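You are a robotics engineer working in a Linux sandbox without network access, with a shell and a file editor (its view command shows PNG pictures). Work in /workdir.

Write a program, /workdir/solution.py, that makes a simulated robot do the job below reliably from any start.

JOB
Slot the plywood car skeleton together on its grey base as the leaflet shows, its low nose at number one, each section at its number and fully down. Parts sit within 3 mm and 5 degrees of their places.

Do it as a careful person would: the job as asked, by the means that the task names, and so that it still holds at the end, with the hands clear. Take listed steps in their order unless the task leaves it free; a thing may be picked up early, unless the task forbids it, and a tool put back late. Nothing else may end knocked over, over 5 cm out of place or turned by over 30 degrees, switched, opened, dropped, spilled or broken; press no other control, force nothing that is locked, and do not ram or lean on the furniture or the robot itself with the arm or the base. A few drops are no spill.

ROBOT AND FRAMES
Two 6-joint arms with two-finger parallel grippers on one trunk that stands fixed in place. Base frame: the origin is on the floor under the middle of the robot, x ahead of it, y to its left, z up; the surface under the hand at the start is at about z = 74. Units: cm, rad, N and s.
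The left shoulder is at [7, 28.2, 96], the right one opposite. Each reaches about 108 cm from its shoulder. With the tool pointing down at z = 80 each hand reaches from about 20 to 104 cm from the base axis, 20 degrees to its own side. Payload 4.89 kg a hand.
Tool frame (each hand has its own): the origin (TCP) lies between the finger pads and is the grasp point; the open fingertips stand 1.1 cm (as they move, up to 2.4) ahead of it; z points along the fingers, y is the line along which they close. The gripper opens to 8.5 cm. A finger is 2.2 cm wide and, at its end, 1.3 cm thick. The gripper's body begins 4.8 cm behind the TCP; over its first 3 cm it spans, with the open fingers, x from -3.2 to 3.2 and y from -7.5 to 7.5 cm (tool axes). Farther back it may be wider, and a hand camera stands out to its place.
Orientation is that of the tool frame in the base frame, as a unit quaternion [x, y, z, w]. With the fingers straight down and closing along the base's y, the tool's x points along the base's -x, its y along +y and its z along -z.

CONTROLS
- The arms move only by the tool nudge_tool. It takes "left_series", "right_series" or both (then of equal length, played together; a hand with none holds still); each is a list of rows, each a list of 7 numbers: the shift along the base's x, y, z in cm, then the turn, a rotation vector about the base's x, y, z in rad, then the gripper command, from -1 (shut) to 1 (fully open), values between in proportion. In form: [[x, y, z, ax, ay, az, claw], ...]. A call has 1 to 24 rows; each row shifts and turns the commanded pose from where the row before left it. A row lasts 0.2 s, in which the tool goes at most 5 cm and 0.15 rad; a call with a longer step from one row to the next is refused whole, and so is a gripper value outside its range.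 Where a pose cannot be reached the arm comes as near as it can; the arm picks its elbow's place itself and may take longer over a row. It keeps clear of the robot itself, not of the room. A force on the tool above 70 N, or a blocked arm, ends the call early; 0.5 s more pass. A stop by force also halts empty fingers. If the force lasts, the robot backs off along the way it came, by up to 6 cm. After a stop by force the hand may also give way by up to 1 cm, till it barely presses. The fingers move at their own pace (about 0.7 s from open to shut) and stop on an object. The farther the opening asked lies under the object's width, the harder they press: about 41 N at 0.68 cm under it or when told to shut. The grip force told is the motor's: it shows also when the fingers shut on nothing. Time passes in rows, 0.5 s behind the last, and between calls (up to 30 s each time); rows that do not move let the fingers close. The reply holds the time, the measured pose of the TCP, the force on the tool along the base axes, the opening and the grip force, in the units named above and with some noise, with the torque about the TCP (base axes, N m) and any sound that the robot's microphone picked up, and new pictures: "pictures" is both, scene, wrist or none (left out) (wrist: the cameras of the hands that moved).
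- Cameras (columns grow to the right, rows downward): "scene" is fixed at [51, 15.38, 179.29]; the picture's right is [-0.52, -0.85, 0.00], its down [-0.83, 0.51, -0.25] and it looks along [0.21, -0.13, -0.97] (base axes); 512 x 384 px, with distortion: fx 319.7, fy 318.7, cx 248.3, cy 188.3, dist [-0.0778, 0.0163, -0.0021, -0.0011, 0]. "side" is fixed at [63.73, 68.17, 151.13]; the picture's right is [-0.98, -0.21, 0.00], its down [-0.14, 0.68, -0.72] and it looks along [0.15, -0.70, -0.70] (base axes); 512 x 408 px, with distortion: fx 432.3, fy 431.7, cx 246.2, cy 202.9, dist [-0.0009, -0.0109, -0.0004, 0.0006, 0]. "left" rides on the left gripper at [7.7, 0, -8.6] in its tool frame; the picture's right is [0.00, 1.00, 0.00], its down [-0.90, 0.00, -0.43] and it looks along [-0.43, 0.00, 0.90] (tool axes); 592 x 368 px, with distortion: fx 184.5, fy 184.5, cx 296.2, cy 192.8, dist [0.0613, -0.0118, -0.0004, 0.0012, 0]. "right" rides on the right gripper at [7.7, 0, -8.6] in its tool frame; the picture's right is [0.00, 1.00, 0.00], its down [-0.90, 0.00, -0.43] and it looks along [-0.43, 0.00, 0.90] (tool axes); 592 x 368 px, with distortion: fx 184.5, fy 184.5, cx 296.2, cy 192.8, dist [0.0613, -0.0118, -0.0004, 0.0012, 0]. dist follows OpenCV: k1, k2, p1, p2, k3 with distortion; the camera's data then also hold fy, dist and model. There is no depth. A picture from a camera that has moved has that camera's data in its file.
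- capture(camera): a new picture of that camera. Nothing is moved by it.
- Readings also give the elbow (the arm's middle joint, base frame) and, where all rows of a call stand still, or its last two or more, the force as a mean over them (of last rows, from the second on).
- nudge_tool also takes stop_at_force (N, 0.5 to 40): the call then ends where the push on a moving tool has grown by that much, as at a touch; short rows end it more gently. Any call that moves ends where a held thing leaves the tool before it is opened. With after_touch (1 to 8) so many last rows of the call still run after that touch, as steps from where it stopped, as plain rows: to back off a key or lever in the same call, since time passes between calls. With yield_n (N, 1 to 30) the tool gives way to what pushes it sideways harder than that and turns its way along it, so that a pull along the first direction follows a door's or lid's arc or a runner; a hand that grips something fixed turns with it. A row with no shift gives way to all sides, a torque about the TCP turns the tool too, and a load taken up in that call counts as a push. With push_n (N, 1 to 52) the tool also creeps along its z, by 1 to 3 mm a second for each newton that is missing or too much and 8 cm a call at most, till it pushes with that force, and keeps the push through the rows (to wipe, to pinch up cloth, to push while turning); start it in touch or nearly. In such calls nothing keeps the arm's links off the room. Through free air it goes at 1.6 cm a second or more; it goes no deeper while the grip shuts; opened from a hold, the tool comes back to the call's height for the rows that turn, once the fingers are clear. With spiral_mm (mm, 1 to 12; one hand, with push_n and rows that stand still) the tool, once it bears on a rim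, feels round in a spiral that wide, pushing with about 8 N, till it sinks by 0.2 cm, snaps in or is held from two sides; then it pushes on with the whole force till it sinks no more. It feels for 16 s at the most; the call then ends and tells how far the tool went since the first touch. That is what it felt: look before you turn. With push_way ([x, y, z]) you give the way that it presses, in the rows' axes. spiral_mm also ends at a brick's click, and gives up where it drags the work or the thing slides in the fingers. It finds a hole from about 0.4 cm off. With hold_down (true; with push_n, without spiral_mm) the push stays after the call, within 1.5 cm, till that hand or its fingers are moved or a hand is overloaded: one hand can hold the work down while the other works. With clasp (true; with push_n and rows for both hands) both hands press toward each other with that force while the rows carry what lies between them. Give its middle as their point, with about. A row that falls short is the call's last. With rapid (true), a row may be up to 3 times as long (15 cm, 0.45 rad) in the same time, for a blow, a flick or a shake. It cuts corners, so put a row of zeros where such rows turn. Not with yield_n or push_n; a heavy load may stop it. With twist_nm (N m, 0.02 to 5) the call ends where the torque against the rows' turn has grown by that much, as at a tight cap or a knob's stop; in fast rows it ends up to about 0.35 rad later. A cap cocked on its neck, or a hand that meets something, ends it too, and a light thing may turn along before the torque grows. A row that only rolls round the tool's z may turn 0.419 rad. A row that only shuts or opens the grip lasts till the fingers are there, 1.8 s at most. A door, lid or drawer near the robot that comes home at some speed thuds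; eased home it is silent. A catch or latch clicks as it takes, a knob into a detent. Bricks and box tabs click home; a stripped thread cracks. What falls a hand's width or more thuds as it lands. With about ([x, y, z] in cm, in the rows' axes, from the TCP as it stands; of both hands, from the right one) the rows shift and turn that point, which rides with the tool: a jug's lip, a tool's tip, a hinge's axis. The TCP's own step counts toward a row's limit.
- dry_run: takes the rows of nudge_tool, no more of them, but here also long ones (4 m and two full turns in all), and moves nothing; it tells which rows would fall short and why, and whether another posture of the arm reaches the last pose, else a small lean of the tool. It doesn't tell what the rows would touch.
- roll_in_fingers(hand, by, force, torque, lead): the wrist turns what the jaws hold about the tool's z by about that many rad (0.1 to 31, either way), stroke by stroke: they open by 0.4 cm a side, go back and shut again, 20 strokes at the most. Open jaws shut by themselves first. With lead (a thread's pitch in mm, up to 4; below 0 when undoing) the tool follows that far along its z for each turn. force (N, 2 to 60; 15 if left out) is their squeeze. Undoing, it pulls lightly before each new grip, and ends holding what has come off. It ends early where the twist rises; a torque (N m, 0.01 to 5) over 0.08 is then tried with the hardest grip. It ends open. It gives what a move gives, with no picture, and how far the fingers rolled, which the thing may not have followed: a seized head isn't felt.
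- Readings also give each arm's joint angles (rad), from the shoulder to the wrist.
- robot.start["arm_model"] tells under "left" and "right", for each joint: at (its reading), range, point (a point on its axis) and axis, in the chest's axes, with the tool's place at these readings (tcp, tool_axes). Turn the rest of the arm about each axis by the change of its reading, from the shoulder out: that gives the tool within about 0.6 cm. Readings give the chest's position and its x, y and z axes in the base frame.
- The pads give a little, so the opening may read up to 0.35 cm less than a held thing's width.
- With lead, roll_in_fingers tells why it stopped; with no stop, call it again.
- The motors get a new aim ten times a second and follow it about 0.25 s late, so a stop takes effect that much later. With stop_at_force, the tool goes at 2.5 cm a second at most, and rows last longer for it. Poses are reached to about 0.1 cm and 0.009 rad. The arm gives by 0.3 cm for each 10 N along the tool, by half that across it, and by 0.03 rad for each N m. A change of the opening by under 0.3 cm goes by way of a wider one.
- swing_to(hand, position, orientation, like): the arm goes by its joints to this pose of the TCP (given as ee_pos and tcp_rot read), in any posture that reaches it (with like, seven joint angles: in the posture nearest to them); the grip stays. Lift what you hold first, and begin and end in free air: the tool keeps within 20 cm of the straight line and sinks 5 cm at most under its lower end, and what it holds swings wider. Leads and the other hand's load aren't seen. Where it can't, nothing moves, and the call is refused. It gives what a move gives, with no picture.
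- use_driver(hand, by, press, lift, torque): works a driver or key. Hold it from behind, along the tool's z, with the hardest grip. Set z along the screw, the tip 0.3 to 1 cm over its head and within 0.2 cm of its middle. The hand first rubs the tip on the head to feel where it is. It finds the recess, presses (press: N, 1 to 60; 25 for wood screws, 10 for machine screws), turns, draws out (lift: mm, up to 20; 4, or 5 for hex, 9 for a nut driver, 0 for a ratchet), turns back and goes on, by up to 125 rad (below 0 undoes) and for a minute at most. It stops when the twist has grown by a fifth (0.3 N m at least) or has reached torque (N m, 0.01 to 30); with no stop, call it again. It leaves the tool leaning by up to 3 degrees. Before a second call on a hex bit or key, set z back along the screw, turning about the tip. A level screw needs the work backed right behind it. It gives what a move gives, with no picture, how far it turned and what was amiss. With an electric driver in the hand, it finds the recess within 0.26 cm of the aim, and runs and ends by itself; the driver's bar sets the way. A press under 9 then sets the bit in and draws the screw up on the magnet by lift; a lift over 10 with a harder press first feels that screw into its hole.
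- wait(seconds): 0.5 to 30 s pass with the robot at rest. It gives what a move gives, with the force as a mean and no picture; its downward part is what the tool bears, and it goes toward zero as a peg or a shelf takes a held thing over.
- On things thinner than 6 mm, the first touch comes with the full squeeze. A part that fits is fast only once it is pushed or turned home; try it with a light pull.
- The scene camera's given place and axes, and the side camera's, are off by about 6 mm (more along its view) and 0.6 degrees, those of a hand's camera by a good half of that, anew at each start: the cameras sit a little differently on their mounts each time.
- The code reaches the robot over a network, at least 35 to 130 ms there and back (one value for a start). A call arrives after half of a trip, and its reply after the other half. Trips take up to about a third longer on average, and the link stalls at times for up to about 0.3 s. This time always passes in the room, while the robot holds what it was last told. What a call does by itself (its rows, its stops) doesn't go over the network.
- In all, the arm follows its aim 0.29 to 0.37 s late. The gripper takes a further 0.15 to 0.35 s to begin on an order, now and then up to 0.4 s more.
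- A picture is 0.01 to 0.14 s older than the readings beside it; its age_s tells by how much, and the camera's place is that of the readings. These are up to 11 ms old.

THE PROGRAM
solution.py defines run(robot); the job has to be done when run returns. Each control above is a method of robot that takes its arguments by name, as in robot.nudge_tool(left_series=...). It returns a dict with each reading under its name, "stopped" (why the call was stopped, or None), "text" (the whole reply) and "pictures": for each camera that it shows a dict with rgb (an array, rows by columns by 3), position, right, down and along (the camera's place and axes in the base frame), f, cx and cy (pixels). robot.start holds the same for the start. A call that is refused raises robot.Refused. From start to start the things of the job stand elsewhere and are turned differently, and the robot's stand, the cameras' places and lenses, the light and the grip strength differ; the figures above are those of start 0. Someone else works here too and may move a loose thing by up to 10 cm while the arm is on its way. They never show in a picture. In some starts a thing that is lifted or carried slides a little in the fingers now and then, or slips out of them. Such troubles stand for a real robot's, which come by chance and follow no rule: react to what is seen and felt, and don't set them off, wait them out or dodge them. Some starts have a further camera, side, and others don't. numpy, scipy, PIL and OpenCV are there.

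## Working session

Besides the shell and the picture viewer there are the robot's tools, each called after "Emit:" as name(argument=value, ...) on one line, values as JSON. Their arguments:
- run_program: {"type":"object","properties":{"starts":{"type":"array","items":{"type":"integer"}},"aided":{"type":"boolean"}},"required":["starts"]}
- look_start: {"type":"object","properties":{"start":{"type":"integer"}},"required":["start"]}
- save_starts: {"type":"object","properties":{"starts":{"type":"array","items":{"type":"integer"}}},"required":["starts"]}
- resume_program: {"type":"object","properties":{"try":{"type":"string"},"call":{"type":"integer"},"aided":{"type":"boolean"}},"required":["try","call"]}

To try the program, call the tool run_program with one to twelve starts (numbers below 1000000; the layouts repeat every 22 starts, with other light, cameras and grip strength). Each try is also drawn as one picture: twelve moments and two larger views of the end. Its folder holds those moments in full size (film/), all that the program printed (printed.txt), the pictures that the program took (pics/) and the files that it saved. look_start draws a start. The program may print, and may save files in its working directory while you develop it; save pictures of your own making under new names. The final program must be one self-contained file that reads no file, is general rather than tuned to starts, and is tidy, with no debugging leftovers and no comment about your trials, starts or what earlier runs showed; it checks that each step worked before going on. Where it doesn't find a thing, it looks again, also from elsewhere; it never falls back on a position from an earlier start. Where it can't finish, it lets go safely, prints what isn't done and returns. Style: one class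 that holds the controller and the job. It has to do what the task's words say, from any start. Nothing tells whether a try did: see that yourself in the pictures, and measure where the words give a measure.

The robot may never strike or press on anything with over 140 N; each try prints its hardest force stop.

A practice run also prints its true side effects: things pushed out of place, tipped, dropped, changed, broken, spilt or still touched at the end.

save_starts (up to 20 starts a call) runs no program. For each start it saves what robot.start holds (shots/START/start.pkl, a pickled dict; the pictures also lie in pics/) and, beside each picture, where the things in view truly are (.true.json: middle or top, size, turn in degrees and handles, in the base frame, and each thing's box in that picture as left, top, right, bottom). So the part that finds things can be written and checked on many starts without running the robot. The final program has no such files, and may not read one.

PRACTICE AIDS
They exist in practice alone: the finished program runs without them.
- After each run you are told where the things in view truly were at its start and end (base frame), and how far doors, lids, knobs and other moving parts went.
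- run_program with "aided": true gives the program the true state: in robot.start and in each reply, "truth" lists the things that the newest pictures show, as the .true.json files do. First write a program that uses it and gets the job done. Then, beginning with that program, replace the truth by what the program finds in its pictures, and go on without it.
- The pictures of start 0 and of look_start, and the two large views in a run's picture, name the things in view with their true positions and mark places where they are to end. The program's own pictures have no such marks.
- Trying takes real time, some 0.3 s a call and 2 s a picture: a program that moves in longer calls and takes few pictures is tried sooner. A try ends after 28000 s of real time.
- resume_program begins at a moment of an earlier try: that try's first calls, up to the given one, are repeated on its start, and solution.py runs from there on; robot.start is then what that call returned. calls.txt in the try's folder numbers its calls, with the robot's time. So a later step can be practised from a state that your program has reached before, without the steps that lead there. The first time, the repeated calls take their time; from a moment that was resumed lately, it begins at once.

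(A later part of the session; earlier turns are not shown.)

Emit:
run_program(starts=[49,50,51,52,53,54,55,56,57,58,59,60])

```text
start 49: the program ran to its end; ended at 761 s after 374 calls; force stops 0; side effects: none; picture: runs/025_start49/film.png
truly, at the start (base frame, cm): wooden wheel disc middle [64.1, -35.1, 76.7], turned 119.0 degrees; wooden wheel disc middle [94.7, -27.3, 77.5], turned 9.0 degrees; wooden wheel disc middle [83.8, -35.9, 76.7], turned -117.0 degrees; wooden wheel disc middle [88.0, -29.0, 77.5], turned 50.0 degrees; plywood side profile middle [87.1, 0.5, 80.7], turned -90.0 degrees; plywood side profile middle [92.6, 0.5, 80.7], turned -90.0 degrees; plywood section middle [69.7, 29.5, 77.6], turned -90.0 degrees; plywood section middle [79.1, 29.5, 78.1], turned -90.0 degrees; plywood section middle [93.2, 29.5, 79.4], turned -90.0 degrees; plywood section middle [83.8, 29.5, 80.1], turned -90.0 degrees; plywood section middle [88.5, 29.5, 79.9], turned -90.0 degrees; plywood section middle [74.4, 29.5, 79.5], turned -90.0 degrees; plywood section middle [65.0, 29.5, 78.7], turned -90.0 degrees; grey skeleton base middle [72.0, 0.5, 76.7], turned -90.0 degrees; skeleton project board middle [79.1, 4.0, 75.7], turned -90.0 degrees
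truly, at the end (base frame, cm): wooden wheel disc middle [79.4, 10.8, 78.7], turned -90.0 degrees; wooden wheel disc middle [66.6, -10.0, 78.7], turned -90.0 degrees; wooden wheel disc middle [79.3, -10.0, 78.7], turned 90.0 degrees; wooden wheel disc middle [66.6, 11.0, 78.7], turned 90.0 degrees; plywood side profile middle [76.0, 0.4, 81.9], turned -90.0 degrees; plywood side profile middle [70.0, 0.4, 81.9], turned -90.0 degrees; plywood section middle [72.9, 13.0, 80.0], turned 180.0 degrees; plywood section middle [72.9, 8.8, 80.5], turned 180.0 degrees; plywood section middle [72.9, 4.6, 81.8], turned 180.0 degrees; plywood section middle [72.9, 0.4, 82.5], turned 180.0 degrees; plywood section middle [72.9, -3.8, 82.3], turned 180.0 degrees; plywood section middle [72.9, -8.0, 81.9], turned 180.0 degrees; plywood section middle [73.0, -12.2, 81.1], turned -180.0 degrees
calls | 374 | time | 760.5

start 50: the program ran to its end; ended at 744 s after 368 calls; force stops 0; side effects: none; picture: runs/025_start50/film.png
truly, at the start (base frame, cm): wooden wheel disc middle [64.4, -18.0, 77.5], turned 16.0 degrees; wooden wheel disc middle [75.1, -30.1, 74.7], turned -18.0 degrees; wooden wheel disc middle [94.4, -21.9, 77.5], turned -71.0 degrees; wooden wheel disc middle [88.0, -19.2, 77.5], turned 78.0 degrees; plywood side profile middle [87.1, 5.5, 80.7], turned -90.0 degrees; plywood side profile middle [92.6, 5.5, 80.7], turned -90.0 degrees; plywood section middle [69.7, 34.5, 77.6], turned -90.0 degrees; plywood section middle [79.1, 34.5, 78.1], turned -90.0 degrees; plywood section middle [93.2, 34.5, 79.4], turned -90.0 degrees; plywood section middle [83.8, 34.5, 80.1], turned -90.0 degrees; plywood section middle [88.5, 34.5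, 79.9], turned -90.0 degrees; plywood section middle [74.4, 34.5, 79.5], turned -90.0 degrees; plywood section middle [65.0, 34.5, 78.7], turned -90.0 degrees; grey skeleton base middle [72.0, 5.5, 76.7], turned -90.0 degrees; skeleton project board middle [79.1, 9.0, 75.7], turned -90.0 degrees
truly, at the end (base frame, cm): wooden wheel disc middle [79.4, 15.9, 78.7], turned -90.0 degrees; wooden wheel disc middle [66.6, -5.0, 78.7], turned 90.0 degrees; wooden wheel disc middle [66.6, 16.0, 78.7], turned -90.0 degrees; wooden wheel disc middle [79.4, -5.0, 78.7], turned -90.0 degrees; plywood side profile middle [76.0, 5.5, 81.9], turned -90.0 degrees; plywood side profile middle [70.0, 5.5, 81.9], turned -90.0 degrees; plywood section middle [73.0, 18.1, 80.0], turned 180.0 degrees; plywood section middle [73.0, 13.9, 80.5], turned 180.0 degrees; plywood section middle [72.9, 9.7, 81.8], turned 180.0 degrees; plywood section middle [73.0, 5.5, 82.5], turned -180.0 degrees; plywood section middle [73.0, 1.3, 82.3], turned 180.0 degrees; plywood section middle [72.9, -3.0, 81.9], turned 180.0 degrees; plywood section middle [73.0, -7.1, 81.1], turned 180.0 degrees
calls | 368 | time | 743.5

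start 51: the program ran to its end; ended at 768 s after 376 calls; force stops 0; side effects: none; picture: runs/025_start51/film.png
truly, at the start (base frame, cm): wooden wheel disc middle [79.1, -40.3, 76.7], turned -60.0 degrees; wooden wheel disc middle [102.2, -29.5, 76.7], turned 91.0 degrees; wooden wheel disc middle [67.9, -39.4, 76.7], turned -118.0 degrees; wooden wheel disc middle [70.4, -30.7, 77.5], turned 149.0 degrees; plywood side profile middle [87.1, -4.5, 80.7], turned -90.0 degrees; plywood side profile middle [92.6, -4.5, 80.7], turned -90.0 degrees; plywood section middle [69.7, 24.5, 77.6], turned -90.0 degrees; plywood section middle [79.1, 24.5, 78.1], turned -90.0 degrees; plywood section middle [93.2, 24.5, 79.4], turned -90.0 degrees; plywood section middle [83.8, 24.5, 80.1], turned -90.0 degrees; plywood section middle [88.5, 24.5, 79.9], turned -90.0 degrees; plywood section middle [74.4, 24.5, 79.5], turned -90.0 degrees; plywood section middle [65.0, 24.5, 78.7], turned -90.0 degrees; grey skeleton base middle [72.0, -4.5, 76.7], turned -90.0 degrees; skeleton project board middle [79.1, -1.0, 75.7], turned -90.0 degrees
truly, at the end (base frame, cm): wooden wheel disc middle [79.4, 6.1, 78.7], turned -90.0 degrees; wooden wheel disc middle [66.6, -15.0, 78.7], turned 90.0 degrees; wooden wheel disc middle [79.3, -14.9, 78.7], turned -90.0 degrees; wooden wheel disc middle [66.6, 6.1, 78.7], turned -90.0 degrees; plywood side profile middle [76.0, -4.5, 81.9], turned -90.0 degrees; plywood side profile middle [70.0, -4.5, 81.9], turned -90.0 degrees; plywood section middle [73.0, 8.2, 80.0], turned -180.0 degrees; plywood section middle [73.0, 4.0, 80.5], turned -180.0 degrees; plywood section middle [73.0, -0.2, 81.8],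 turned -180.0 degrees; plywood section middle [73.0, -4.4, 82.5], turned -180.0 degrees; plywood section middle [73.0, -8.6, 82.3], turned -180.0 degrees; plywood section middle [73.0, -12.8, 81.9], turned -180.0 degrees; plywood section middle [73.0, -17.0, 81.1], turned -180.0 degrees
calls | 376 | time | 767.6

start 52: the program ran to its end; ended at 839 s after 408 calls; force stops 0; side effects: none; picture: runs/025_start52/film.png
truly, at the start (base frame, cm): wooden wheel disc middle [60.0, -32.6, 76.7], turned -78.0 degrees; wooden wheel disc middle [79.3, -33.7, 77.5], turned -4.0 degrees; wooden wheel disc middle [102.3, -24.8, 74.7], turned -106.0 degrees; wooden wheel disc middle [90.1, 1.2, 77.5], turned -92.0 degrees; plywood side profile middle [87.1, -4.5, 80.7], turned -90.0 degrees; plywood side profile middle [92.6, -4.5, 80.7], turned -90.0 degrees; plywood section middle [69.7, 24.5, 77.6], turned -90.0 degrees; plywood section middle [79.1, 24.5, 78.1], turned -90.0 degrees; plywood section middle [93.2, 24.5, 79.4], turned -90.0 degrees; plywood section middle [83.8, 24.5, 80.1], turned -90.0 degrees; plywood section middle [88.5, 24.5, 79.9], turned -90.0 degrees; plywood section middle [74.4, 24.5, 79.5], turned -90.0 degrees; plywood section middle [65.0, 24.5, 78.7], turned -90.0 degrees; grey skeleton base middle [72.0, -4.5, 76.7], turned -90.0 degrees; skeleton project board middle [79.1, -1.0, 75.7], turned -90.0 degrees
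truly, at the end (base frame, cm): wooden wheel disc middle [79.4, 5.9, 78.7], turned -90.0 degrees; wooden wheel disc middle [79.4, -15.1, 78.7], turned 90.0 degrees; wooden wheel disc middle [66.6, 6.0, 78.7], turned 91.0 degrees; wooden wheel disc middle [66.6, -15.0, 78.7], turned 90.0 degrees; plywood side profile middle [76.0, -4.5, 81.9], turned -90.0 degrees; plywood side profile middle [70.0, -4.5, 81.9], turned -90.0 degrees; plywood section middle [72.9, 8.0, 80.0], turned -180.0 degrees; plywood section middle [72.9, 3.9, 80.5], turned -180.0 degrees; plywood section middle [72.9, -0.3, 81.8], turned -180.0 degrees; plywood section middle [73.0, -4.6, 82.5], turned -180.0 degrees; plywood section middle [73.0, -8.7, 82.3], turned -180.0 degrees; plywood section middle [73.0, -12.9, 81.9], turned -180.0 degrees; plywood section middle [73.0, -17.2, 81.1], turned -180.0 degrees
calls | 408 | time | 838.7 | place_wheel ('it did not go down') | place_wheel ('it did not go down')

start 53: the program ran to its end; ended at 783 s after 374 calls; force stops 0; side effects: none; picture: runs/025_start53/film.png
truly, at the start (base frame, cm): wooden wheel disc middle [62.6, -23.4, 77.5], turned -26.0 degrees; wooden wheel disc middle [78.2, -23.0, 77.5], turned 178.0 degrees; wooden wheel disc middle [80.9, -36.4, 76.7], turned -43.0 degrees; wooden wheel disc middle [97.5, -17.4, 76.7], turned -78.0 degrees; plywood side profile middle [87.1, 0.5, 80.7], turned -90.0 degrees; plywood side profile middle [92.6, 0.5, 80.7], turned -90.0 degrees; plywood section middle [69.7, 29.5, 77.6], turned -90.0 degrees; plywood section middle [79.1, 29.5, 78.1], turned -90.0 degrees; plywood section middle [93.2, 29.5, 79.4], turned -90.0 degrees; plywood section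 middle [83.8, 29.5, 80.1], turned -90.0 degrees; plywood section middle [88.5, 29.5, 79.9], turned -90.0 degrees; plywood section middle [74.4, 29.5, 79.5], turned -90.0 degrees; plywood section middle [65.0, 29.5, 78.7], turned -90.0 degrees; grey skeleton base middle [72.0, 0.5, 76.7], turned -90.0 degrees; skeleton project board middle [79.1, 4.0, 75.7], turned -90.0 degrees
truly, at the end (base frame, cm): wooden wheel disc middle [79.4, 10.9, 78.7], turned 90.0 degrees; wooden wheel disc middle [79.3, -10.0, 78.7], turned -90.0 degrees; wooden wheel disc middle [66.6, 11.0, 78.7], turned -90.0 degrees; wooden wheel disc middle [66.6, -10.1, 78.7], turned -90.0 degrees; plywood side profile middle [76.0, 0.5, 81.9], turned -90.0 degrees; plywood side profile middle [70.0, 0.4, 81.9], turned -90.0 degrees; plywood section middle [72.9, 13.0, 80.0], turned -180.0 degrees; plywood section middle [72.9, 8.8, 80.5], turned -180.0 degrees; plywood section middle [72.9, 4.7, 81.8], turned -180.0 degrees; plywood section middle [72.9, 0.4, 82.5], turned -180.0 degrees; plywood section middle [72.9, -3.8, 82.3], turned -180.0 degrees; plywood section middle [73.0, -8.0, 81.9], turned -180.0 degrees; plywood section middle [73.0, -12.2, 81.1], turned -180.0 degrees
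calls | 374 | time | 782.8

start 54: the program ran to its end; ended at 768 s after 385 calls; force stops 0; side effects: none; picture: runs/025_start54/film.png
truly, at the start (base frame, cm): wooden wheel disc middle [83.9, -15.9, 77.5], turned -107.0 degrees; wooden wheel disc middle [71.7, -22.7, 77.5], turned -56.0 degrees; wooden wheel disc middle [101.8, -19.3, 76.7], turned -115.0 degrees; wooden wheel disc middle [91.8, -20.5, 77.5], turned 104.0 degrees; plywood side profile middle [87.1, 0.5, 80.7], turned -90.0 degrees; plywood side profile middle [92.6, 0.5, 80.7], turned -90.0 degrees; plywood section middle [69.7, 29.5, 77.6], turned -90.0 degrees; plywood section middle [79.1, 29.5, 78.1], turned -90.0 degrees; plywood section middle [93.2, 29.5, 79.4], turned -90.0 degrees; plywood section middle [83.8, 29.5, 80.1], turned -90.0 degrees; plywood section middle [88.5, 29.5, 79.9], turned -90.0 degrees; plywood section middle [74.4, 29.5, 79.5], turned -90.0 degrees; plywood section middle [65.0, 29.5, 78.7], turned -90.0 degrees; skeleton project board middle [79.1, 4.0, 75.7], turned -90.0 degrees; grey skeleton base middle [72.0, 0.5, 76.7], turned -90.0 degrees
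truly, at the end (base frame, cm): wooden wheel disc middle [79.4, -10.0, 78.7], turned -90.0 degrees; wooden wheel disc middle [66.7, 11.0, 78.7], turned -90.0 degrees; wooden wheel disc middle [66.6, -10.0, 78.7], turned -90.0 degrees; wooden wheel disc middle [79.5, 11.0, 78.7], turned -90.0 degrees; plywood side profile middle [76.0, 0.6, 81.9], turned -90.0 degrees; plywood side profile middle [70.0, 0.6, 81.9], turned -90.0 degrees; plywood section middle [73.0, 13.1, 80.0], turned -180.0 degrees; plywood section middle [73.0, 9.0, 80.5], turned -180.0 degrees; plywood section middle [73.0, 4.8, 81.8], turned -180.0 degrees; plywood section middle [73.0, 0.6, 82.5], turned -180.0 degrees; plywood section middle [73.0, -3.6, 82.3], turned -180.0 degrees; plywood section middle [73.0, -7.9, 81.9], turned -180.0 degrees; plywood section middle [73.1, -12.1, 81.1], turned -180.0 degrees
calls | 385 | time | 768.4

start 55: the program ran to its end; ended at 872 s after 442 calls; force stops 0; side effects: none; picture: runs/025_start55/film.png
truly, at the start (base frame, cm): wooden wheel disc middle [94.1, -33.6, 77.5], turned 3.0 degrees; wooden wheel disc middle [66.7, -31.0, 77.5], turned 12.0 degrees; wooden wheel disc middle [79.2, -35.5, 77.5], turned -109.0 degrees; wooden wheel disc middle [96.1, -17.7, 77.5], turned 76.0 degrees; plywood side profile middle [87.1, -9.5, 80.7], turned -90.0 degrees; plywood side profile middle [92.6, -9.5, 80.7], turned -90.0 degrees; plywood section middle [69.7, 19.5, 77.6], turned -90.0 degrees; plywood section middle [79.1, 19.5, 78.1], turned -90.0 degrees; plywood section middle [93.2, 19.5, 79.4], turned -90.0 degrees; plywood section middle [83.8, 19.5, 80.1], turned -90.0 degrees; plywood section middle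 [88.5, 19.5, 79.9], turned -90.0 degrees; plywood section middle [74.4, 19.5, 79.5], turned -90.0 degrees; plywood section middle [65.0, 19.5, 78.7], turned -90.0 degrees; grey skeleton base middle [72.0, -9.5, 76.7], turned -90.0 degrees; skeleton project board middle [79.1, -6.0, 75.7], turned -90.0 degrees
truly, at the end (base frame, cm): wooden wheel disc middle [66.6, 0.9, 78.7], turned 90.0 degrees; wooden wheel disc middle [79.3, 1.0, 78.7], turned 90.0 degrees; wooden wheel disc middle [79.4, -19.9, 78.7], turned -90.0 degrees; wooden wheel disc middle [66.6, -20.1, 78.7], turned -90.0 degrees; plywood side profile middle [75.9, -9.5, 81.9], turned -90.0 degrees; plywood side profile middle [69.9, -9.6, 81.9], turned -90.0 degrees; plywood section middle [72.9, 3.1, 80.0], turned -180.0 degrees; plywood section middle [72.9, -1.2, 80.5], turned -180.0 degrees; plywood section middle [72.9, -5.3, 81.8], turned -180.0 degrees; plywood section middle [72.9, -9.5, 82.5], turned -180.0 degrees; plywood section middle [72.9, -13.8, 82.3], turned -180.0 degrees; plywood section middle [73.0, -17.9, 81.9], turned -180.0 degrees; plywood section middle [73.0, -22.1, 81.1], turned -180.0 degrees
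calls | 442 | time | 871.9 | place_wheel ('it did not go down') | place_wheel ('it does not sit in its pocket') | place_plate ('it does not sit in its place')

start 56: the program ran to its end; ended at 766 s after 371 calls; force stops 0; side effects: none; picture: runs/025_start56/film.png
truly, at the start (base frame, cm): wooden wheel disc middle [92.3, -35.6, 76.7], turned 1.0 degrees; wooden wheel disc middle [82.3, -14.8, 77.5], turned 103.0 degrees; wooden wheel disc middle [93.9, -29.1, 77.5], turned 46.0 degrees; wooden wheel disc middle [71.1, -35.3, 76.7], turned 49.0 degrees; plywood side profile middle [87.1, 0.5, 80.7], turned -90.0 degrees; plywood side profile middle [92.6, 0.5, 80.7], turned -90.0 degrees; plywood section middle [69.7, 29.5, 77.6], turned -90.0 degrees; plywood section middle [79.1, 29.5, 78.1], turned -90.0 degrees; plywood section middle [93.2, 29.5, 79.4], turned -90.0 degrees; plywood section middle [83.8, 29.5, 80.1], turned -90.0 degrees; plywood section middle [88.5, 29.5, 79.9], turned -90.0 degrees; plywood section middle [74.4, 29.5, 79.5], turned -90.0 degrees; plywood section middle [65.0, 29.5, 78.7], turned -90.0 degrees; grey skeleton base middle [72.0, 0.5, 76.7], turned -90.0 degrees; skeleton project board middle [79.1, 4.0, 75.7], turned -90.0 degrees
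truly, at the end (base frame, cm): wooden wheel disc middle [66.6, -10.1, 78.7], turned -90.0 degrees; wooden wheel disc middle [79.4, -10.0, 78.7], turned 90.0 degrees; wooden wheel disc middle [79.4, 11.0, 78.7], turned 90.0 degrees; wooden wheel disc middle [66.6, 10.9, 78.7], turned 90.0 degrees; plywood side profile middle [76.0, 0.5, 81.9], turned -90.0 degrees; plywood side profile middle [70.0, 0.5, 81.9], turned -90.0 degrees; plywood section middle [72.9, 13.1, 80.0], turned -180.0 degrees; plywood section middle [72.9, 8.8, 80.5], turned -180.0 degrees; plywood section middle [72.9, 4.6, 81.8], turned -180.0 degrees; plywood section middle [72.9, 0.4, 82.5], turned 180.0 degrees; plywood section middle [72.9, -3.8, 82.3], turned 180.0 degrees; plywood section middle [72.9, -7.9, 81.9], turned -180.0 degrees; plywood section middle [73.0, -12.1, 81.1], turned 180.0 degrees
calls | 371 | time | 765.8

start 57: the program ran to its end; ended at 745 s after 376 calls; force stops 0; side effects: none; picture: runs/025_start57/film.png
truly, at the start (base frame, cm): wooden wheel disc middle [69.2, -21.1, 77.5], turned -16.0 degrees; wooden wheel disc middle [93.2, -34.6, 76.7], turned -142.0 degrees; wooden wheel disc middle [84.0, -35.3, 76.7], turned -96.0 degrees; wooden wheel disc middle [80.1, -28.5, 77.5], turned 68.0 degrees; plywood side profile middle [87.1, 0.5, 80.7], turned -90.0 degrees; plywood side profile middle [92.6, 0.5, 80.7], turned -90.0 degrees; plywood section middle [69.7, 29.5, 77.6], turned -90.0 degrees; plywood section middle [79.1, 29.5, 78.1], turned -90.0 degrees; plywood section middle [93.2, 29.5, 79.4], turned -90.0 degrees; plywood section middle [83.8, 29.5, 80.1], turned -90.0 degrees; plywood section middle [88.5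, 29.5, 79.9], turned -90.0 degrees; plywood section middle [74.4, 29.5, 79.5], turned -90.0 degrees; plywood section middle [65.0, 29.5, 78.7], turned -90.0 degrees; grey skeleton base middle [72.0, 0.5, 76.7], turned -90.0 degrees; skeleton project board middle [79.1, 4.0, 75.7], turned -90.0 degrees
truly, at the end (base frame, cm): wooden wheel disc middle [79.4, 10.9, 78.7], turned -90.0 degrees; wooden wheel disc middle [66.6, -10.0, 78.7], turned -90.0 degrees; wooden wheel disc middle [66.6, 10.9, 78.7], turned -90.0 degrees; wooden wheel disc middle [79.4, -10.1, 78.7], turned -90.0 degrees; plywood side profile middle [76.0, 0.5, 81.9], turned -90.0 degrees; plywood side profile middle [70.0, 0.4, 81.9], turned -90.0 degrees; plywood section middle [73.0, 13.0, 80.0], turned -180.0 degrees; plywood section middle [73.0, 8.9, 80.5], turned -180.0 degrees; plywood section middle [73.0, 4.7, 81.8], turned -180.0 degrees; plywood section middle [73.0, 0.4, 82.5], turned -180.0 degrees; plywood section middle [73.0, -3.7, 82.3], turned -180.0 degrees; plywood section middle [73.0, -7.9, 81.9], turned -180.0 degrees; plywood section middle [73.0, -12.1, 81.1], turned -180.0 degrees
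calls | 376 | time | 745.0

start 58: the program ran to its end; ended at 1131 s after 523 calls; force stops 0; side effects: none; picture: runs/025_start58/film.png
truly, at the start (base frame, cm): wooden wheel disc middle [70.2, -43.3, 76.7], turned 55.0 degrees; wooden wheel disc middle [102.6, -22.2, 76.7], turned 40.0 degrees; wooden wheel disc middle [59.8, -13.3, 76.7], turned -88.0 degrees; wooden wheel disc middle [103.0, -32.1, 76.7], turned 5.0 degrees; plywood side profile middle [87.1, -9.5, 80.7], turned -90.0 degrees; plywood side profile middle [92.6, -9.5, 80.7], turned -90.0 degrees; plywood section middle [69.7, 19.5, 77.6], turned -90.0 degrees; plywood section middle [79.1, 19.5, 78.1], turned -90.0 degrees; plywood section middle [93.2, 19.5, 79.4], turned -90.0 degrees; plywood section middle [83.8, 19.5, 80.1], turned -90.0 degrees; plywood section middle [88.5, 19.5, 79.9], turned -90.0 degrees; plywood section middle [74.4, 19.5, 79.5], turned -90.0 degrees; plywood section middle [65.0, 19.5, 78.7], turned -90.0 degrees; grey skeleton base middle [72.0, -9.5, 76.7], turned -90.0 degrees; skeleton project board middle [79.1, -6.0, 75.7], turned -90.0 degrees
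truly, at the end (base frame, cm): wooden wheel disc middle [79.4, -19.9, 78.7], turned -90.0 degrees; wooden wheel disc middle [66.6, 1.1, 78.7], turned 90.0 degrees; wooden wheel disc middle [79.4, 1.1, 78.7], turned 90.0 degrees; wooden wheel disc middle [66.6, -19.9, 78.7], turned 90.0 degrees; plywood side profile middle [76.0, -9.4, 81.9], turned -90.0 degrees; plywood side profile middle [70.0, -9.5, 81.9], turned -90.0 degrees; plywood section middle [72.9, 3.1, 80.0], turned -179.0 degrees; plywood section middle [72.9, -1.1, 80.5], turned -179.0 degrees; plywood section middle [72.9, -5.2, 81.8], turned -179.0 degrees; plywood section middle [73.0, -9.4, 82.5], turned -179.0 degrees; plywood section middle [73.0, -13.7, 82.3], turned -179.0 degrees; plywood section middle [73.0, -17.9, 81.9], turned -179.0 degrees; plywood section middle [73.0, -22.1, 81.1], turned -179.0 degrees
calls | 523 | time | 1130.7 | place_wheel ('it slipped out of the fingers') | place_wheel ('no wheel was found within reach') | place_wheel ('no wheel was found within reach') | place_wheel ('no wheel was found within reach') | place_wheel ('no wheel was found within reach')

start 59: the program ran to its end; ended at 799 s after 401 calls; force stops 0; side effects: none; picture: runs/025_start59/film.png
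truly, at the start (base frame, cm): wooden wheel disc middle [81.6, -38.4, 77.5], turned 113.0 degrees; wooden wheel disc middle [63.4, -45.9, 76.7], turned -38.0 degrees; wooden wheel disc middle [98.3, -45.4, 76.7], turned 43.0 degrees; wooden wheel disc middle [72.2, -45.0, 76.7], turned -130.0 degrees; plywood side profile middle [87.1, -9.5, 80.7], turned -90.0 degrees; plywood side profile middle [92.6, -9.5, 80.7], turned -90.0 degrees; plywood section middle [69.7, 19.5, 77.6], turned -90.0 degrees; plywood section middle [79.1, 19.5, 78.1], turned -90.0 degrees; plywood section middle [93.2, 19.5, 79.4], turned -90.0 degrees; plywood section middle [83.8, 19.5, 80.1], turned -90.0 degrees; plywood section middle [88.5, 19.5, 79.9], turned -90.0 degrees; plywood section middle [74.4, 19.5, 79.5], turned -90.0 degrees; plywood section middle [65.0, 19.5, 78.7], turned -90.0 degrees; grey skeleton base middle [72.0, -9.5, 76.7], turned -90.0 degrees; skeleton project board middle [79.1, -6.0, 75.7], turned -90.0 degrees
truly, at the end (base frame, cm): wooden wheel disc middle [79.3, -20.0, 78.7], turned -89.0 degrees; wooden wheel disc middle [66.6, 1.1, 78.7], turned -90.0 degrees; wooden wheel disc middle [66.6, -20.1, 78.7], turned 90.0 degrees; wooden wheel disc middle [79.4, 1.0, 78.7], turned -90.0 degrees; plywood side profile middle [76.0, -9.5, 81.9], turned -90.0 degrees; plywood side profile middle [70.0, -9.5, 81.9], turned -90.0 degrees; plywood section middle [72.9, 3.1, 80.0], turned 180.0 degrees; plywood section middle [73.0, -1.1, 80.5], turned -180.0 degrees; plywood section middle [73.0, -5.3, 81.8], turned -180.0 degrees; plywood section middle [73.0, -9.5, 82.5], turned 180.0 degrees; plywood section middle [73.0, -13.7, 82.3], turned -180.0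 degrees; plywood section middle [73.0, -17.9, 81.9], turned -180.0 degrees; plywood section middle [73.0, -22.1, 81.1], turned 180.0 degrees
calls | 401 | time | 798.8 | place_plate ('it does not sit in its place')

start 60: the program ran to its end; ended at 765 s after 374 calls; force stops 0; side effects: none; picture: runs/025_start60/film.png
truly, at the start (base frame, cm): wooden wheel disc middle [67.5, -29.5, 77.5], turned 29.0 degrees; wooden wheel disc middle [87.6, -35.2, 76.7], turned 143.0 degrees; wooden wheel disc middle [76.1, -22.2, 77.5], turned 33.0 degrees; wooden wheel disc middle [69.4, -22.5, 77.5], turned -145.0 degrees; plywood side profile middle [87.1, 0.5, 80.7], turned -90.0 degrees; plywood side profile middle [92.6, 0.5, 80.7], turned -90.0 degrees; plywood section middle [69.7, 29.5, 77.6], turned -90.0 degrees; plywood section middle [79.1, 29.5, 78.1], turned -90.0 degrees; plywood section middle [93.2, 29.5, 79.4], turned -90.0 degrees; plywood section middle [83.8, 29.5, 80.1], turned -90.0 degrees; plywood section middle [88.5, 29.5, 79.9], turned -90.0 degrees; plywood section middle [74.4, 29.5, 79.5], turned -90.0 degrees; plywood section middle [65.0, 29.5, 78.7], turned -90.0 degrees; grey skeleton base middle [72.0, 0.5, 76.7], turned -90.0 degrees; skeleton project board middle [79.1, 4.0, 75.7], turned -90.0 degrees
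truly, at the end (base frame, cm): wooden wheel disc middle [66.6, 11.1, 78.7], turned 90.0 degrees; wooden wheel disc middle [66.5, -10.1, 78.7], turned -89.0 degrees; wooden wheel disc middle [79.3, -10.0, 78.7], turned 90.0 degrees; wooden wheel disc middle [79.4, 11.0, 78.7], turned 90.0 degrees; plywood side profile middle [76.0, 0.5, 81.9], turned -90.0 degrees; plywood side profile middle [70.0, 0.5, 81.9], turned -90.0 degrees; plywood section middle [73.0, 13.2, 80.0], turned -180.0 degrees; plywood section middle [73.0, 8.9, 80.5], turned -180.0 degrees; plywood section middle [73.0, 4.8, 81.8], turned -180.0 degrees; plywood section middle [73.0, 0.5, 82.5], turned 180.0 degrees; plywood section middle [73.0, -3.7, 82.3], turned 180.0 degrees; plywood section middle [73.0, -7.8, 81.9], turned -180.0 degrees; plywood section middle [73.0, -12.0, 81.1], turned 180.0 degrees
calls | 374 | time | 764.8
```

```bash
cd /workdir; cp -r src w/src_v4a; grep -n -E "^(==|!!)" runs/025_start52/log.txt | head -30; n=$(grep -n "^!! place_wheel" runs/025_start52/log.txt | head -1 | cut -d: -f1); sed -n "$((n-32)),$((n+40))p" runs/025_start52/log.txt | cut -c1-230
```

```text
1:== survey
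2:== find_base
57:== find_wheels
61:== place_plate the far side profile
98:== place_plate the near side profile
134:== inspect
163:== find_wheels
171:== place_wheel the far front wheel
206:== place_wheel the far rear wheel
234:== place_wheel the near front wheel
263:== place_wheel the near rear wheel
286:!! place_wheel RuntimeError('it did not go down')
287:== place_wheel the near rear wheel
299:!! place_wheel RuntimeError('it did not go down')
300:== place_wheel the near rear wheel
318:== inspect
340:== find_wheels
347:== place_plate section 1
377:== place_plate section 2
409:== place_plate section 3
442:== place_plate section 4
478:== place_plate section 5
511:== place_plate section 6
543:== place_plate section 7
580:== put_back
#177 t351 R n2 d[-0.27 -0.05  0.13] r0.034 g0.0  -> [-7.4  10.43  4.8 ] F[0.3, 0.6, -0.3] T[0.02, -0.04, 0.01] o5.35 28.2N
#178 t352 R n3 d[ 0.   0.  -0.3] r0.000 g0.0  -> [-7.39 10.42  4.44] F[0.16, -0.19, -0.54] T[0.01, 0.01, 0.0] o5.35 28.8N
#179 t354 R n3 d[ 0.   0.  -0.3] r0.000 g0.0  -> [-7.4  10.42  4.18] F[-0.5, -0.14, -0.28] T[0.02, 0.08, 0.01] o5.35 28.2N
#180 t355 R n3 d[-0.   0.  -0.3] r0.000 g0.0  -> [-7.4  10.41  3.88] F[-0.32, 0.08, -0.11] T[-0.01, 0.02, 0.01] o5.35 27.8N
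#181 t356 R n3 d[ 0.    0.   -0.21] r0.000 g0.0  -> [-7.42 10.42  3.7 ] F[-0.18, 0.2, -0.29] T[-0.03, -0.01, -0.01] o5.35 27.9N
#182 t358 R n1 d[0. 0. 0.] r0.000 g6.3  -> [-7.42 10.42  3.7 ] F[0.07, 0.05, -0.03] T[-0.03, 0.02, 0.0] o6.37 0.0N
#183 t359 R n3 d[0. 0. 4.] r0.000 g6.3  -> [-7.43 10.4   7.73] F[-1.1, 0.9, 0.1] T[-0.03, -0.03, 0.01] o6.37 0.0N
#184 capture right
   fit_wheel  share 0.86 moved [-0.02  0.03  0.01] [0.19 0.   0.89]  at [-5.43 10.48  2.71] x[-0.02, 1.0, 0.0] y[-1.0, -0.02, 0.0] z[0.0, 0.0, 1.0]
== place_wheel the near rear wheel
   plan_wheel (1s) cost=1.8 width=5.4 gape=7.2 hand=right index=15 grip [0.   1.74 0.44] [ 0.   -0.77 -0.64]
#185 t362 R n3 d[0.   0.   8.16] r0.000 g6.3  -> [-7.37 10.43 15.83] F[0.8, -0.5, 0.0] T[0.01, 0.01, 0.0] o6.37 0.0N
#186 t367 R n20 d[22.27 -5.18 -0.09] r2.008 g7.2  -> [15.    5.35 15.88] F[0.7, 0.1, -0.3] T[-0.02, 0.04, -0.03] o7.23 0.0N
#187 capture right
   fit_wheel  share 0.97 moved [0.04 0.   0.01] [-0.    0.    0.02]  at [14.96  5.68 -0.48] x[1.0, -0.0, 0.01] y[-0.01, -0.0, 1.0] z[0.0, -1.0, -0.0]
#188 t372 R n20 d[-0.07 -0.11 -9.62] r0.000 g7.2 {'stop_at_force': 5} -> [14.98  5.1   6.18] F[0.0, 0.8, 0.0] T[0.01, 0.03, -0.02] o7.23 0.1N
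#189 capture right
   fit_wheel  share 0.97 moved [-0.    0.01  0.01] [-0.01 -0.    0.06]  at [14.95  5.67 -0.47] x[1.0, -0.0, 0.01] y[-0.01, -0.0, 1.0] z[0.0, -1.0, -0.0]
#190 t374 R n5 d[-0.05  0.13 -2.11] r0.000 g7.2 {'stop_at_force': 5} -> [14.89  5.32  4.22] F[-0.5, 1.0, -0.4] T[0.02, -0.02, -0.05] o7.23 0.0N
#191 t376 R n6 d[ 0.04 -0.09 -2.95] r0.000 g7.2 {'stop_at_force': 5} -> [15.    5.18  1.15] F[-0.1, -0.3, -0.2] T[-0.04, 0.02, 0.05] o7.23 0.1N
#192 t378 R n1 d[0. 0. 0.] r0.000 g0.0  -> [15.    5.21  1.13] F[-0.13, -0.09, 0.05] T[-0.02, 0.0, 0.0] o5.36 28.5N
#193 t380 R n6 d[0.  0.  2.8] r0.000 g0.0 {'stop_at_force': 15} -> [15.03  5.14  4.  ] F[-0.2, -0.1, -0.6] T[-0.03, 0.02, -0.03] o5.36 28.4N
#194 t386 R n24 d[-16.73   0.5   12.16] r1.604 g0.0  -> [-1.78  5.66 16.24] F[0.1, 0.6, -0.2] T[-0.02, -0.01, -0.02] o5.36 29.0N
#195 t391 R n18 d[ -5.3  -16.14 -10.2 ] r0.513 g0.0  -> [ -7.14 -10.41   5.87] F[0.1, 1.5, -0.1] T[0.01, -0.01, -0.02] o5.36 28.6N
#196 t392 R n4 d[ 0.14 -0.09 -1.51] r0.000 g0.0 {'stop_at_force': 5} -> [ -7.09 -10.59   4.49] F[-0.3, 0.4, 1.0] T[0.04, 0.01, -0.01] o5.36 27.9N
#197 capture right
   fit_wheel  share 0.91 moved [ 0.07 -0.62 -0.4 ] [8.92 0.   0.15]  at [ -4.87 -10.53   3.64] x[-0.0, 1.0, -0.0] y[-0.99, -0.0, 0.15] z[0.15, 0.0, 0.99]
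#198 t394 R n5 d[-0.63  0.03 -0.09] r0.155 g0.0  -> [ -7.69 -10.58   4.35] F[-0.1, 0.2, 0.9] T[0.02, -0.04, 0.01] o5.36 28.7N
#199 t396 R n3 d[ 0.   0.  -0.3] r0.000 g0.0  -> [ -7.66 -10.58   4.14] F[-0.1, -0.09, -0.26] T[-0.03, 0.06, 0.04] o5.36 28.8N
#200 t397 R n3 d[ 0.   0.  -0.3] r0.000 g0.0  -> [ -7.62 -10.54   4.  ] F[-1.22, -0.49, 3.19] T[0.01, -0.07, -0.02] o5.36 28.5N
#201 t399 R n3 d[-0.03 -0.   -0.3 ] r0.000 g0.0  -> [ -7.66 -10.56   3.96] F[-1.67, -0.65, 8.97] T[0.0, -0.24, -0.03] o5.36 29.1N
#202 t400 R n3 d[-0.05 -0.01 -0.3 ] r0.000 g0.0  -> [ -7.87 -10.53   3.74] F[-6.21, -0.65, 13.4] T[0.01, -0.28, 0.01] o5.36 28.8N
!! place_wheel RuntimeError('it did not go down')
== place_wheel the near rear wheel
#203 t402 R n4 d[ 0.15 -0.03  2.26] r0.016 g0.0  -> [ -7.59 -10.61   5.41] F[-0.2, -0.3, -0.4] T[0.01, 0.02, 0.03] o5.36 28.5N
#204 t403 R n2 d[-0.13  0.05  0.59] r0.019 g0.0  -> [ -7.73 -10.58   6.01] F[0.8, 0.2, -0.5] T[-0.04, 0.0, 0.02] o5.36 27.8N
#205 t405 R n4 d[ 0.01  0.03 -1.61] r0.000 g0.0 {'stop_at_force': 5} -> [ -7.68 -10.48   4.36] F[0.2, 0.6, 0.9] T[0.01, -0.01, 0.04] o5.36 28.5N
#206 capture right
   fit_wheel  share 1.0 moved [-0.01 -0.06  0.14] [-4.79  0.    0.51]  at [ -5.3  -10.44   4.  ] x[-0.0, 1.0, 0.01] y[-1.0, -0.0, -0.08] z[-0.08, -0.01, 1.0]
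#207 t406 R n3 d[-0.07 -0.05  0.1 ] r0.082 g0.0  -> [ -7.85 -10.57   4.55] F[1.0, -0.4, -1.1] T[-0.03, 0.0, 0.0] o5.36 28.4N
#208 t407 R n1 d[ 0.1   0.04 -0.09] r0.000 g0.0  -> [ -7.73 -10.52   4.45] F[-0.4, 0.0, -0.6] T[0.0, 0.03, 0.0] o5.36 28.3N
#209 t409 R n3 d[ 0.   0.  -0.3] r0.000 g0.0  -> [ -7.74 -10.49   4.16] F[0.02, -0.13, -0.48] T[-0.02, 0.0, 0.03] o5.36 28.6N
#210 t410 R n3 d[ 0.   0.  -0.3] r0.000 g0.0  -> [ -7.7  -10.49   4.07] F[-0.93, -0.54, 3.9] T[0.01, -0.14, -0.04] o5.36 28.5N
#211 t411 R n3 d[-0.02 -0.01 -0.3 ] r0.000 g0.0  -> [ -7.8  -10.49   3.95] F[-1.58, -0.57, 8.54] T[-0.01, -0.18, -0.06] o5.36 28.5N
#212 t413 R n3 d[-0.05 -0.01 -0.3 ] r0.000 g0.0  -> [ -7.95 -10.48   3.8 ] F[-5.4, -0.95, 12.11] T[0.03, -0.25, -0.01] o5.36 28.8N
!! place_wheel RuntimeError('it did not go down')
== place_wheel the near rear wheel
#213 t414 R n4 d[ 0.2  -0.06  2.26] r0.021 g0.0  -> [ -7.62 -10.55   5.4 ] F[0.3, 0.4, -0.6] T[0.01, -0.01, 0.0] o5.36 29.0N
#214 t416 R n2 d[-0.13  0.01  0.66] r0.016 g0.0  -> [ -7.65 -10.44   6.04] F[0.7, 0.8, -0.4] T[-0.02, -0.02, -0.01] o5.36 28.8N
#215 t417 R n4 d[-0.1  -0.08 -1.59] r0.000 g0.0 {'stop_at_force': 5} -> [ -7.79 -10.61   4.51] F[-0.1, 0.8, -0.6] T[-0.01, -0.01, 0.01] o5.36 28.3N
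#216 capture right
   fit_wheel  share 1.0 moved [-0.01 -0.1   0.11] [-8.25 -0.   -0.81]  at [ -5.35 -10.6    4.07] x[0.02, 1.0, 0.02] y[-0.99, 0.02, -0.15] z[-0.15, -0.01, 0.99]
#217 t419 R n5 d[0.04 0.04 0.18] r0.150 g0.0  -> [ -7.74 -10.67   4.76] F[0.7, 1.0, 0.2] T[0.0, 0.01, -0.02] o5.36 29.0N
#218 t421 R n3 d[ 0.   0.  -0.3] r0.000 g0.0  -> [ -7.74 -10.67   4.44] F[-0.04, -0.13, -0.17] T[0.01, 0.03, 0.03] o5.36 29.4N
#219 t422 R n3 d[ 0.   0.  -0.3] r0.000 g0.0  -> [ -7.77 -10.67   4.23] F[-1.01, 0.03, 1.62] T[-0.02, -0.05, -0.01] o5.36 29.2N
#220 t424 R n3 d[-0.02  0.   -0.3 ] r0.000 g0.0  -> [ -7.83 -10.64   4.17] F[-3.39, -0.55, 6.42] T[-0.01, -0.1, -0.01] o5.36 28.2N
#221 t425 R n3 d[-0.12 -0.01 -0.3 ] r0.000 g0.0  -> [ -7.87 -10.6    3.57] F[-0.78, 1.52, 2.05] T[0.02, 0.01, 0.02] o5.36 28.7N
#222 t426 R n3 d[-0.02  0.04 -0.07] r0.000 g0.0  -> [ -7.88 -10.6    3.57] F[-0.08, 1.08, 2.43] T[0.01, -0.09, 0.03] o5.36 29.1N
#223 t428 R n3 d[ 0.    0.03 -0.08] r0.000 g0.0  -> [ -7.88 -10.59   3.55] F[-0.37, 0.99, 4.31] T[0.03, -0.05, 0.03] o5.36 28.5N
#224 t429 R n3 d[ 0.    0.02 -0.06] r0.000 g0.0  -> [ -7.86 -10.58   3.55] F[-2.24, 0.19, 5.41] T[-0.01, -0.03, 0.01] o5.36 28.8N
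#225 t431 R n1 d[0. 0. 0.] r0.000 g6.3  -> [ -7.87 -10.59   3.56] F[-0.07, -0.02, 0.28] T[0.0, -0.01, -0.02] o6.38 0.1N
#226 t432 R n3 d[0. 0. 4.] r0.000 g6.3  -> [ -7.92 -10.48   7.22] F[0.4, 0.3, -0.5] T[0.01, 0.0, 0.0] o6.38 0.1N
#227 capture right
   fit_wheel  share 0.84 moved [ 0.02 -0.03  0.02] [ 0.27  0.   -0.29]  at [ -5.37 -10.48   2.72] x[0.01, 1.0, 0.02] y[-1.0, 0.01, 0.0] z[0.0, -0.02, 1.0]
== inspect
#228 t434 R n4 d[0.   0.   9.56] r0.000 g6.3  -> [ -7.81 -10.26  16.95] F[0.3, 0.2, -0.3] T[0.0, -0.03, 0.0] o6.38 0.1N
#229 t436 R n6 d[-0.95 19.26  0.42] r0.190 g8.5  -> [-8.85  8.84 17.5 ] F[-0.9, -0.3, -0.3] T[-0.01, 0.01, -0.04] o8.51 0.0N
#230 capture right
#231 t439 R n9 d[ 22.55 -18.84   0.9 ] r0.614 g8.5  -> [ 13.91 -10.02  18.21] F[0.5, -0.1, -0.2] T[0.0, -0.04, -0.03] o8.51 0.2N
#232 capture right
#233 t444 R n19 d[ 0.14 -3.08 -3.35] r2.270 g8.5  -> [ 13.9  -13.21  14.87] F[-0.1, -0.3, 0.8] T[-0.04, 0.0, -0.03] o8.51 0.0N
#234 capture right
#235 t448 R n19 d[-33.95 -28.29  11.13] r2.268 g8.5  -> [-20.23 -41.35  25.96] F[-0.3, 0.5, -0.8] T[0.0, 0.0, 0.01] o8.51 0.1N
```

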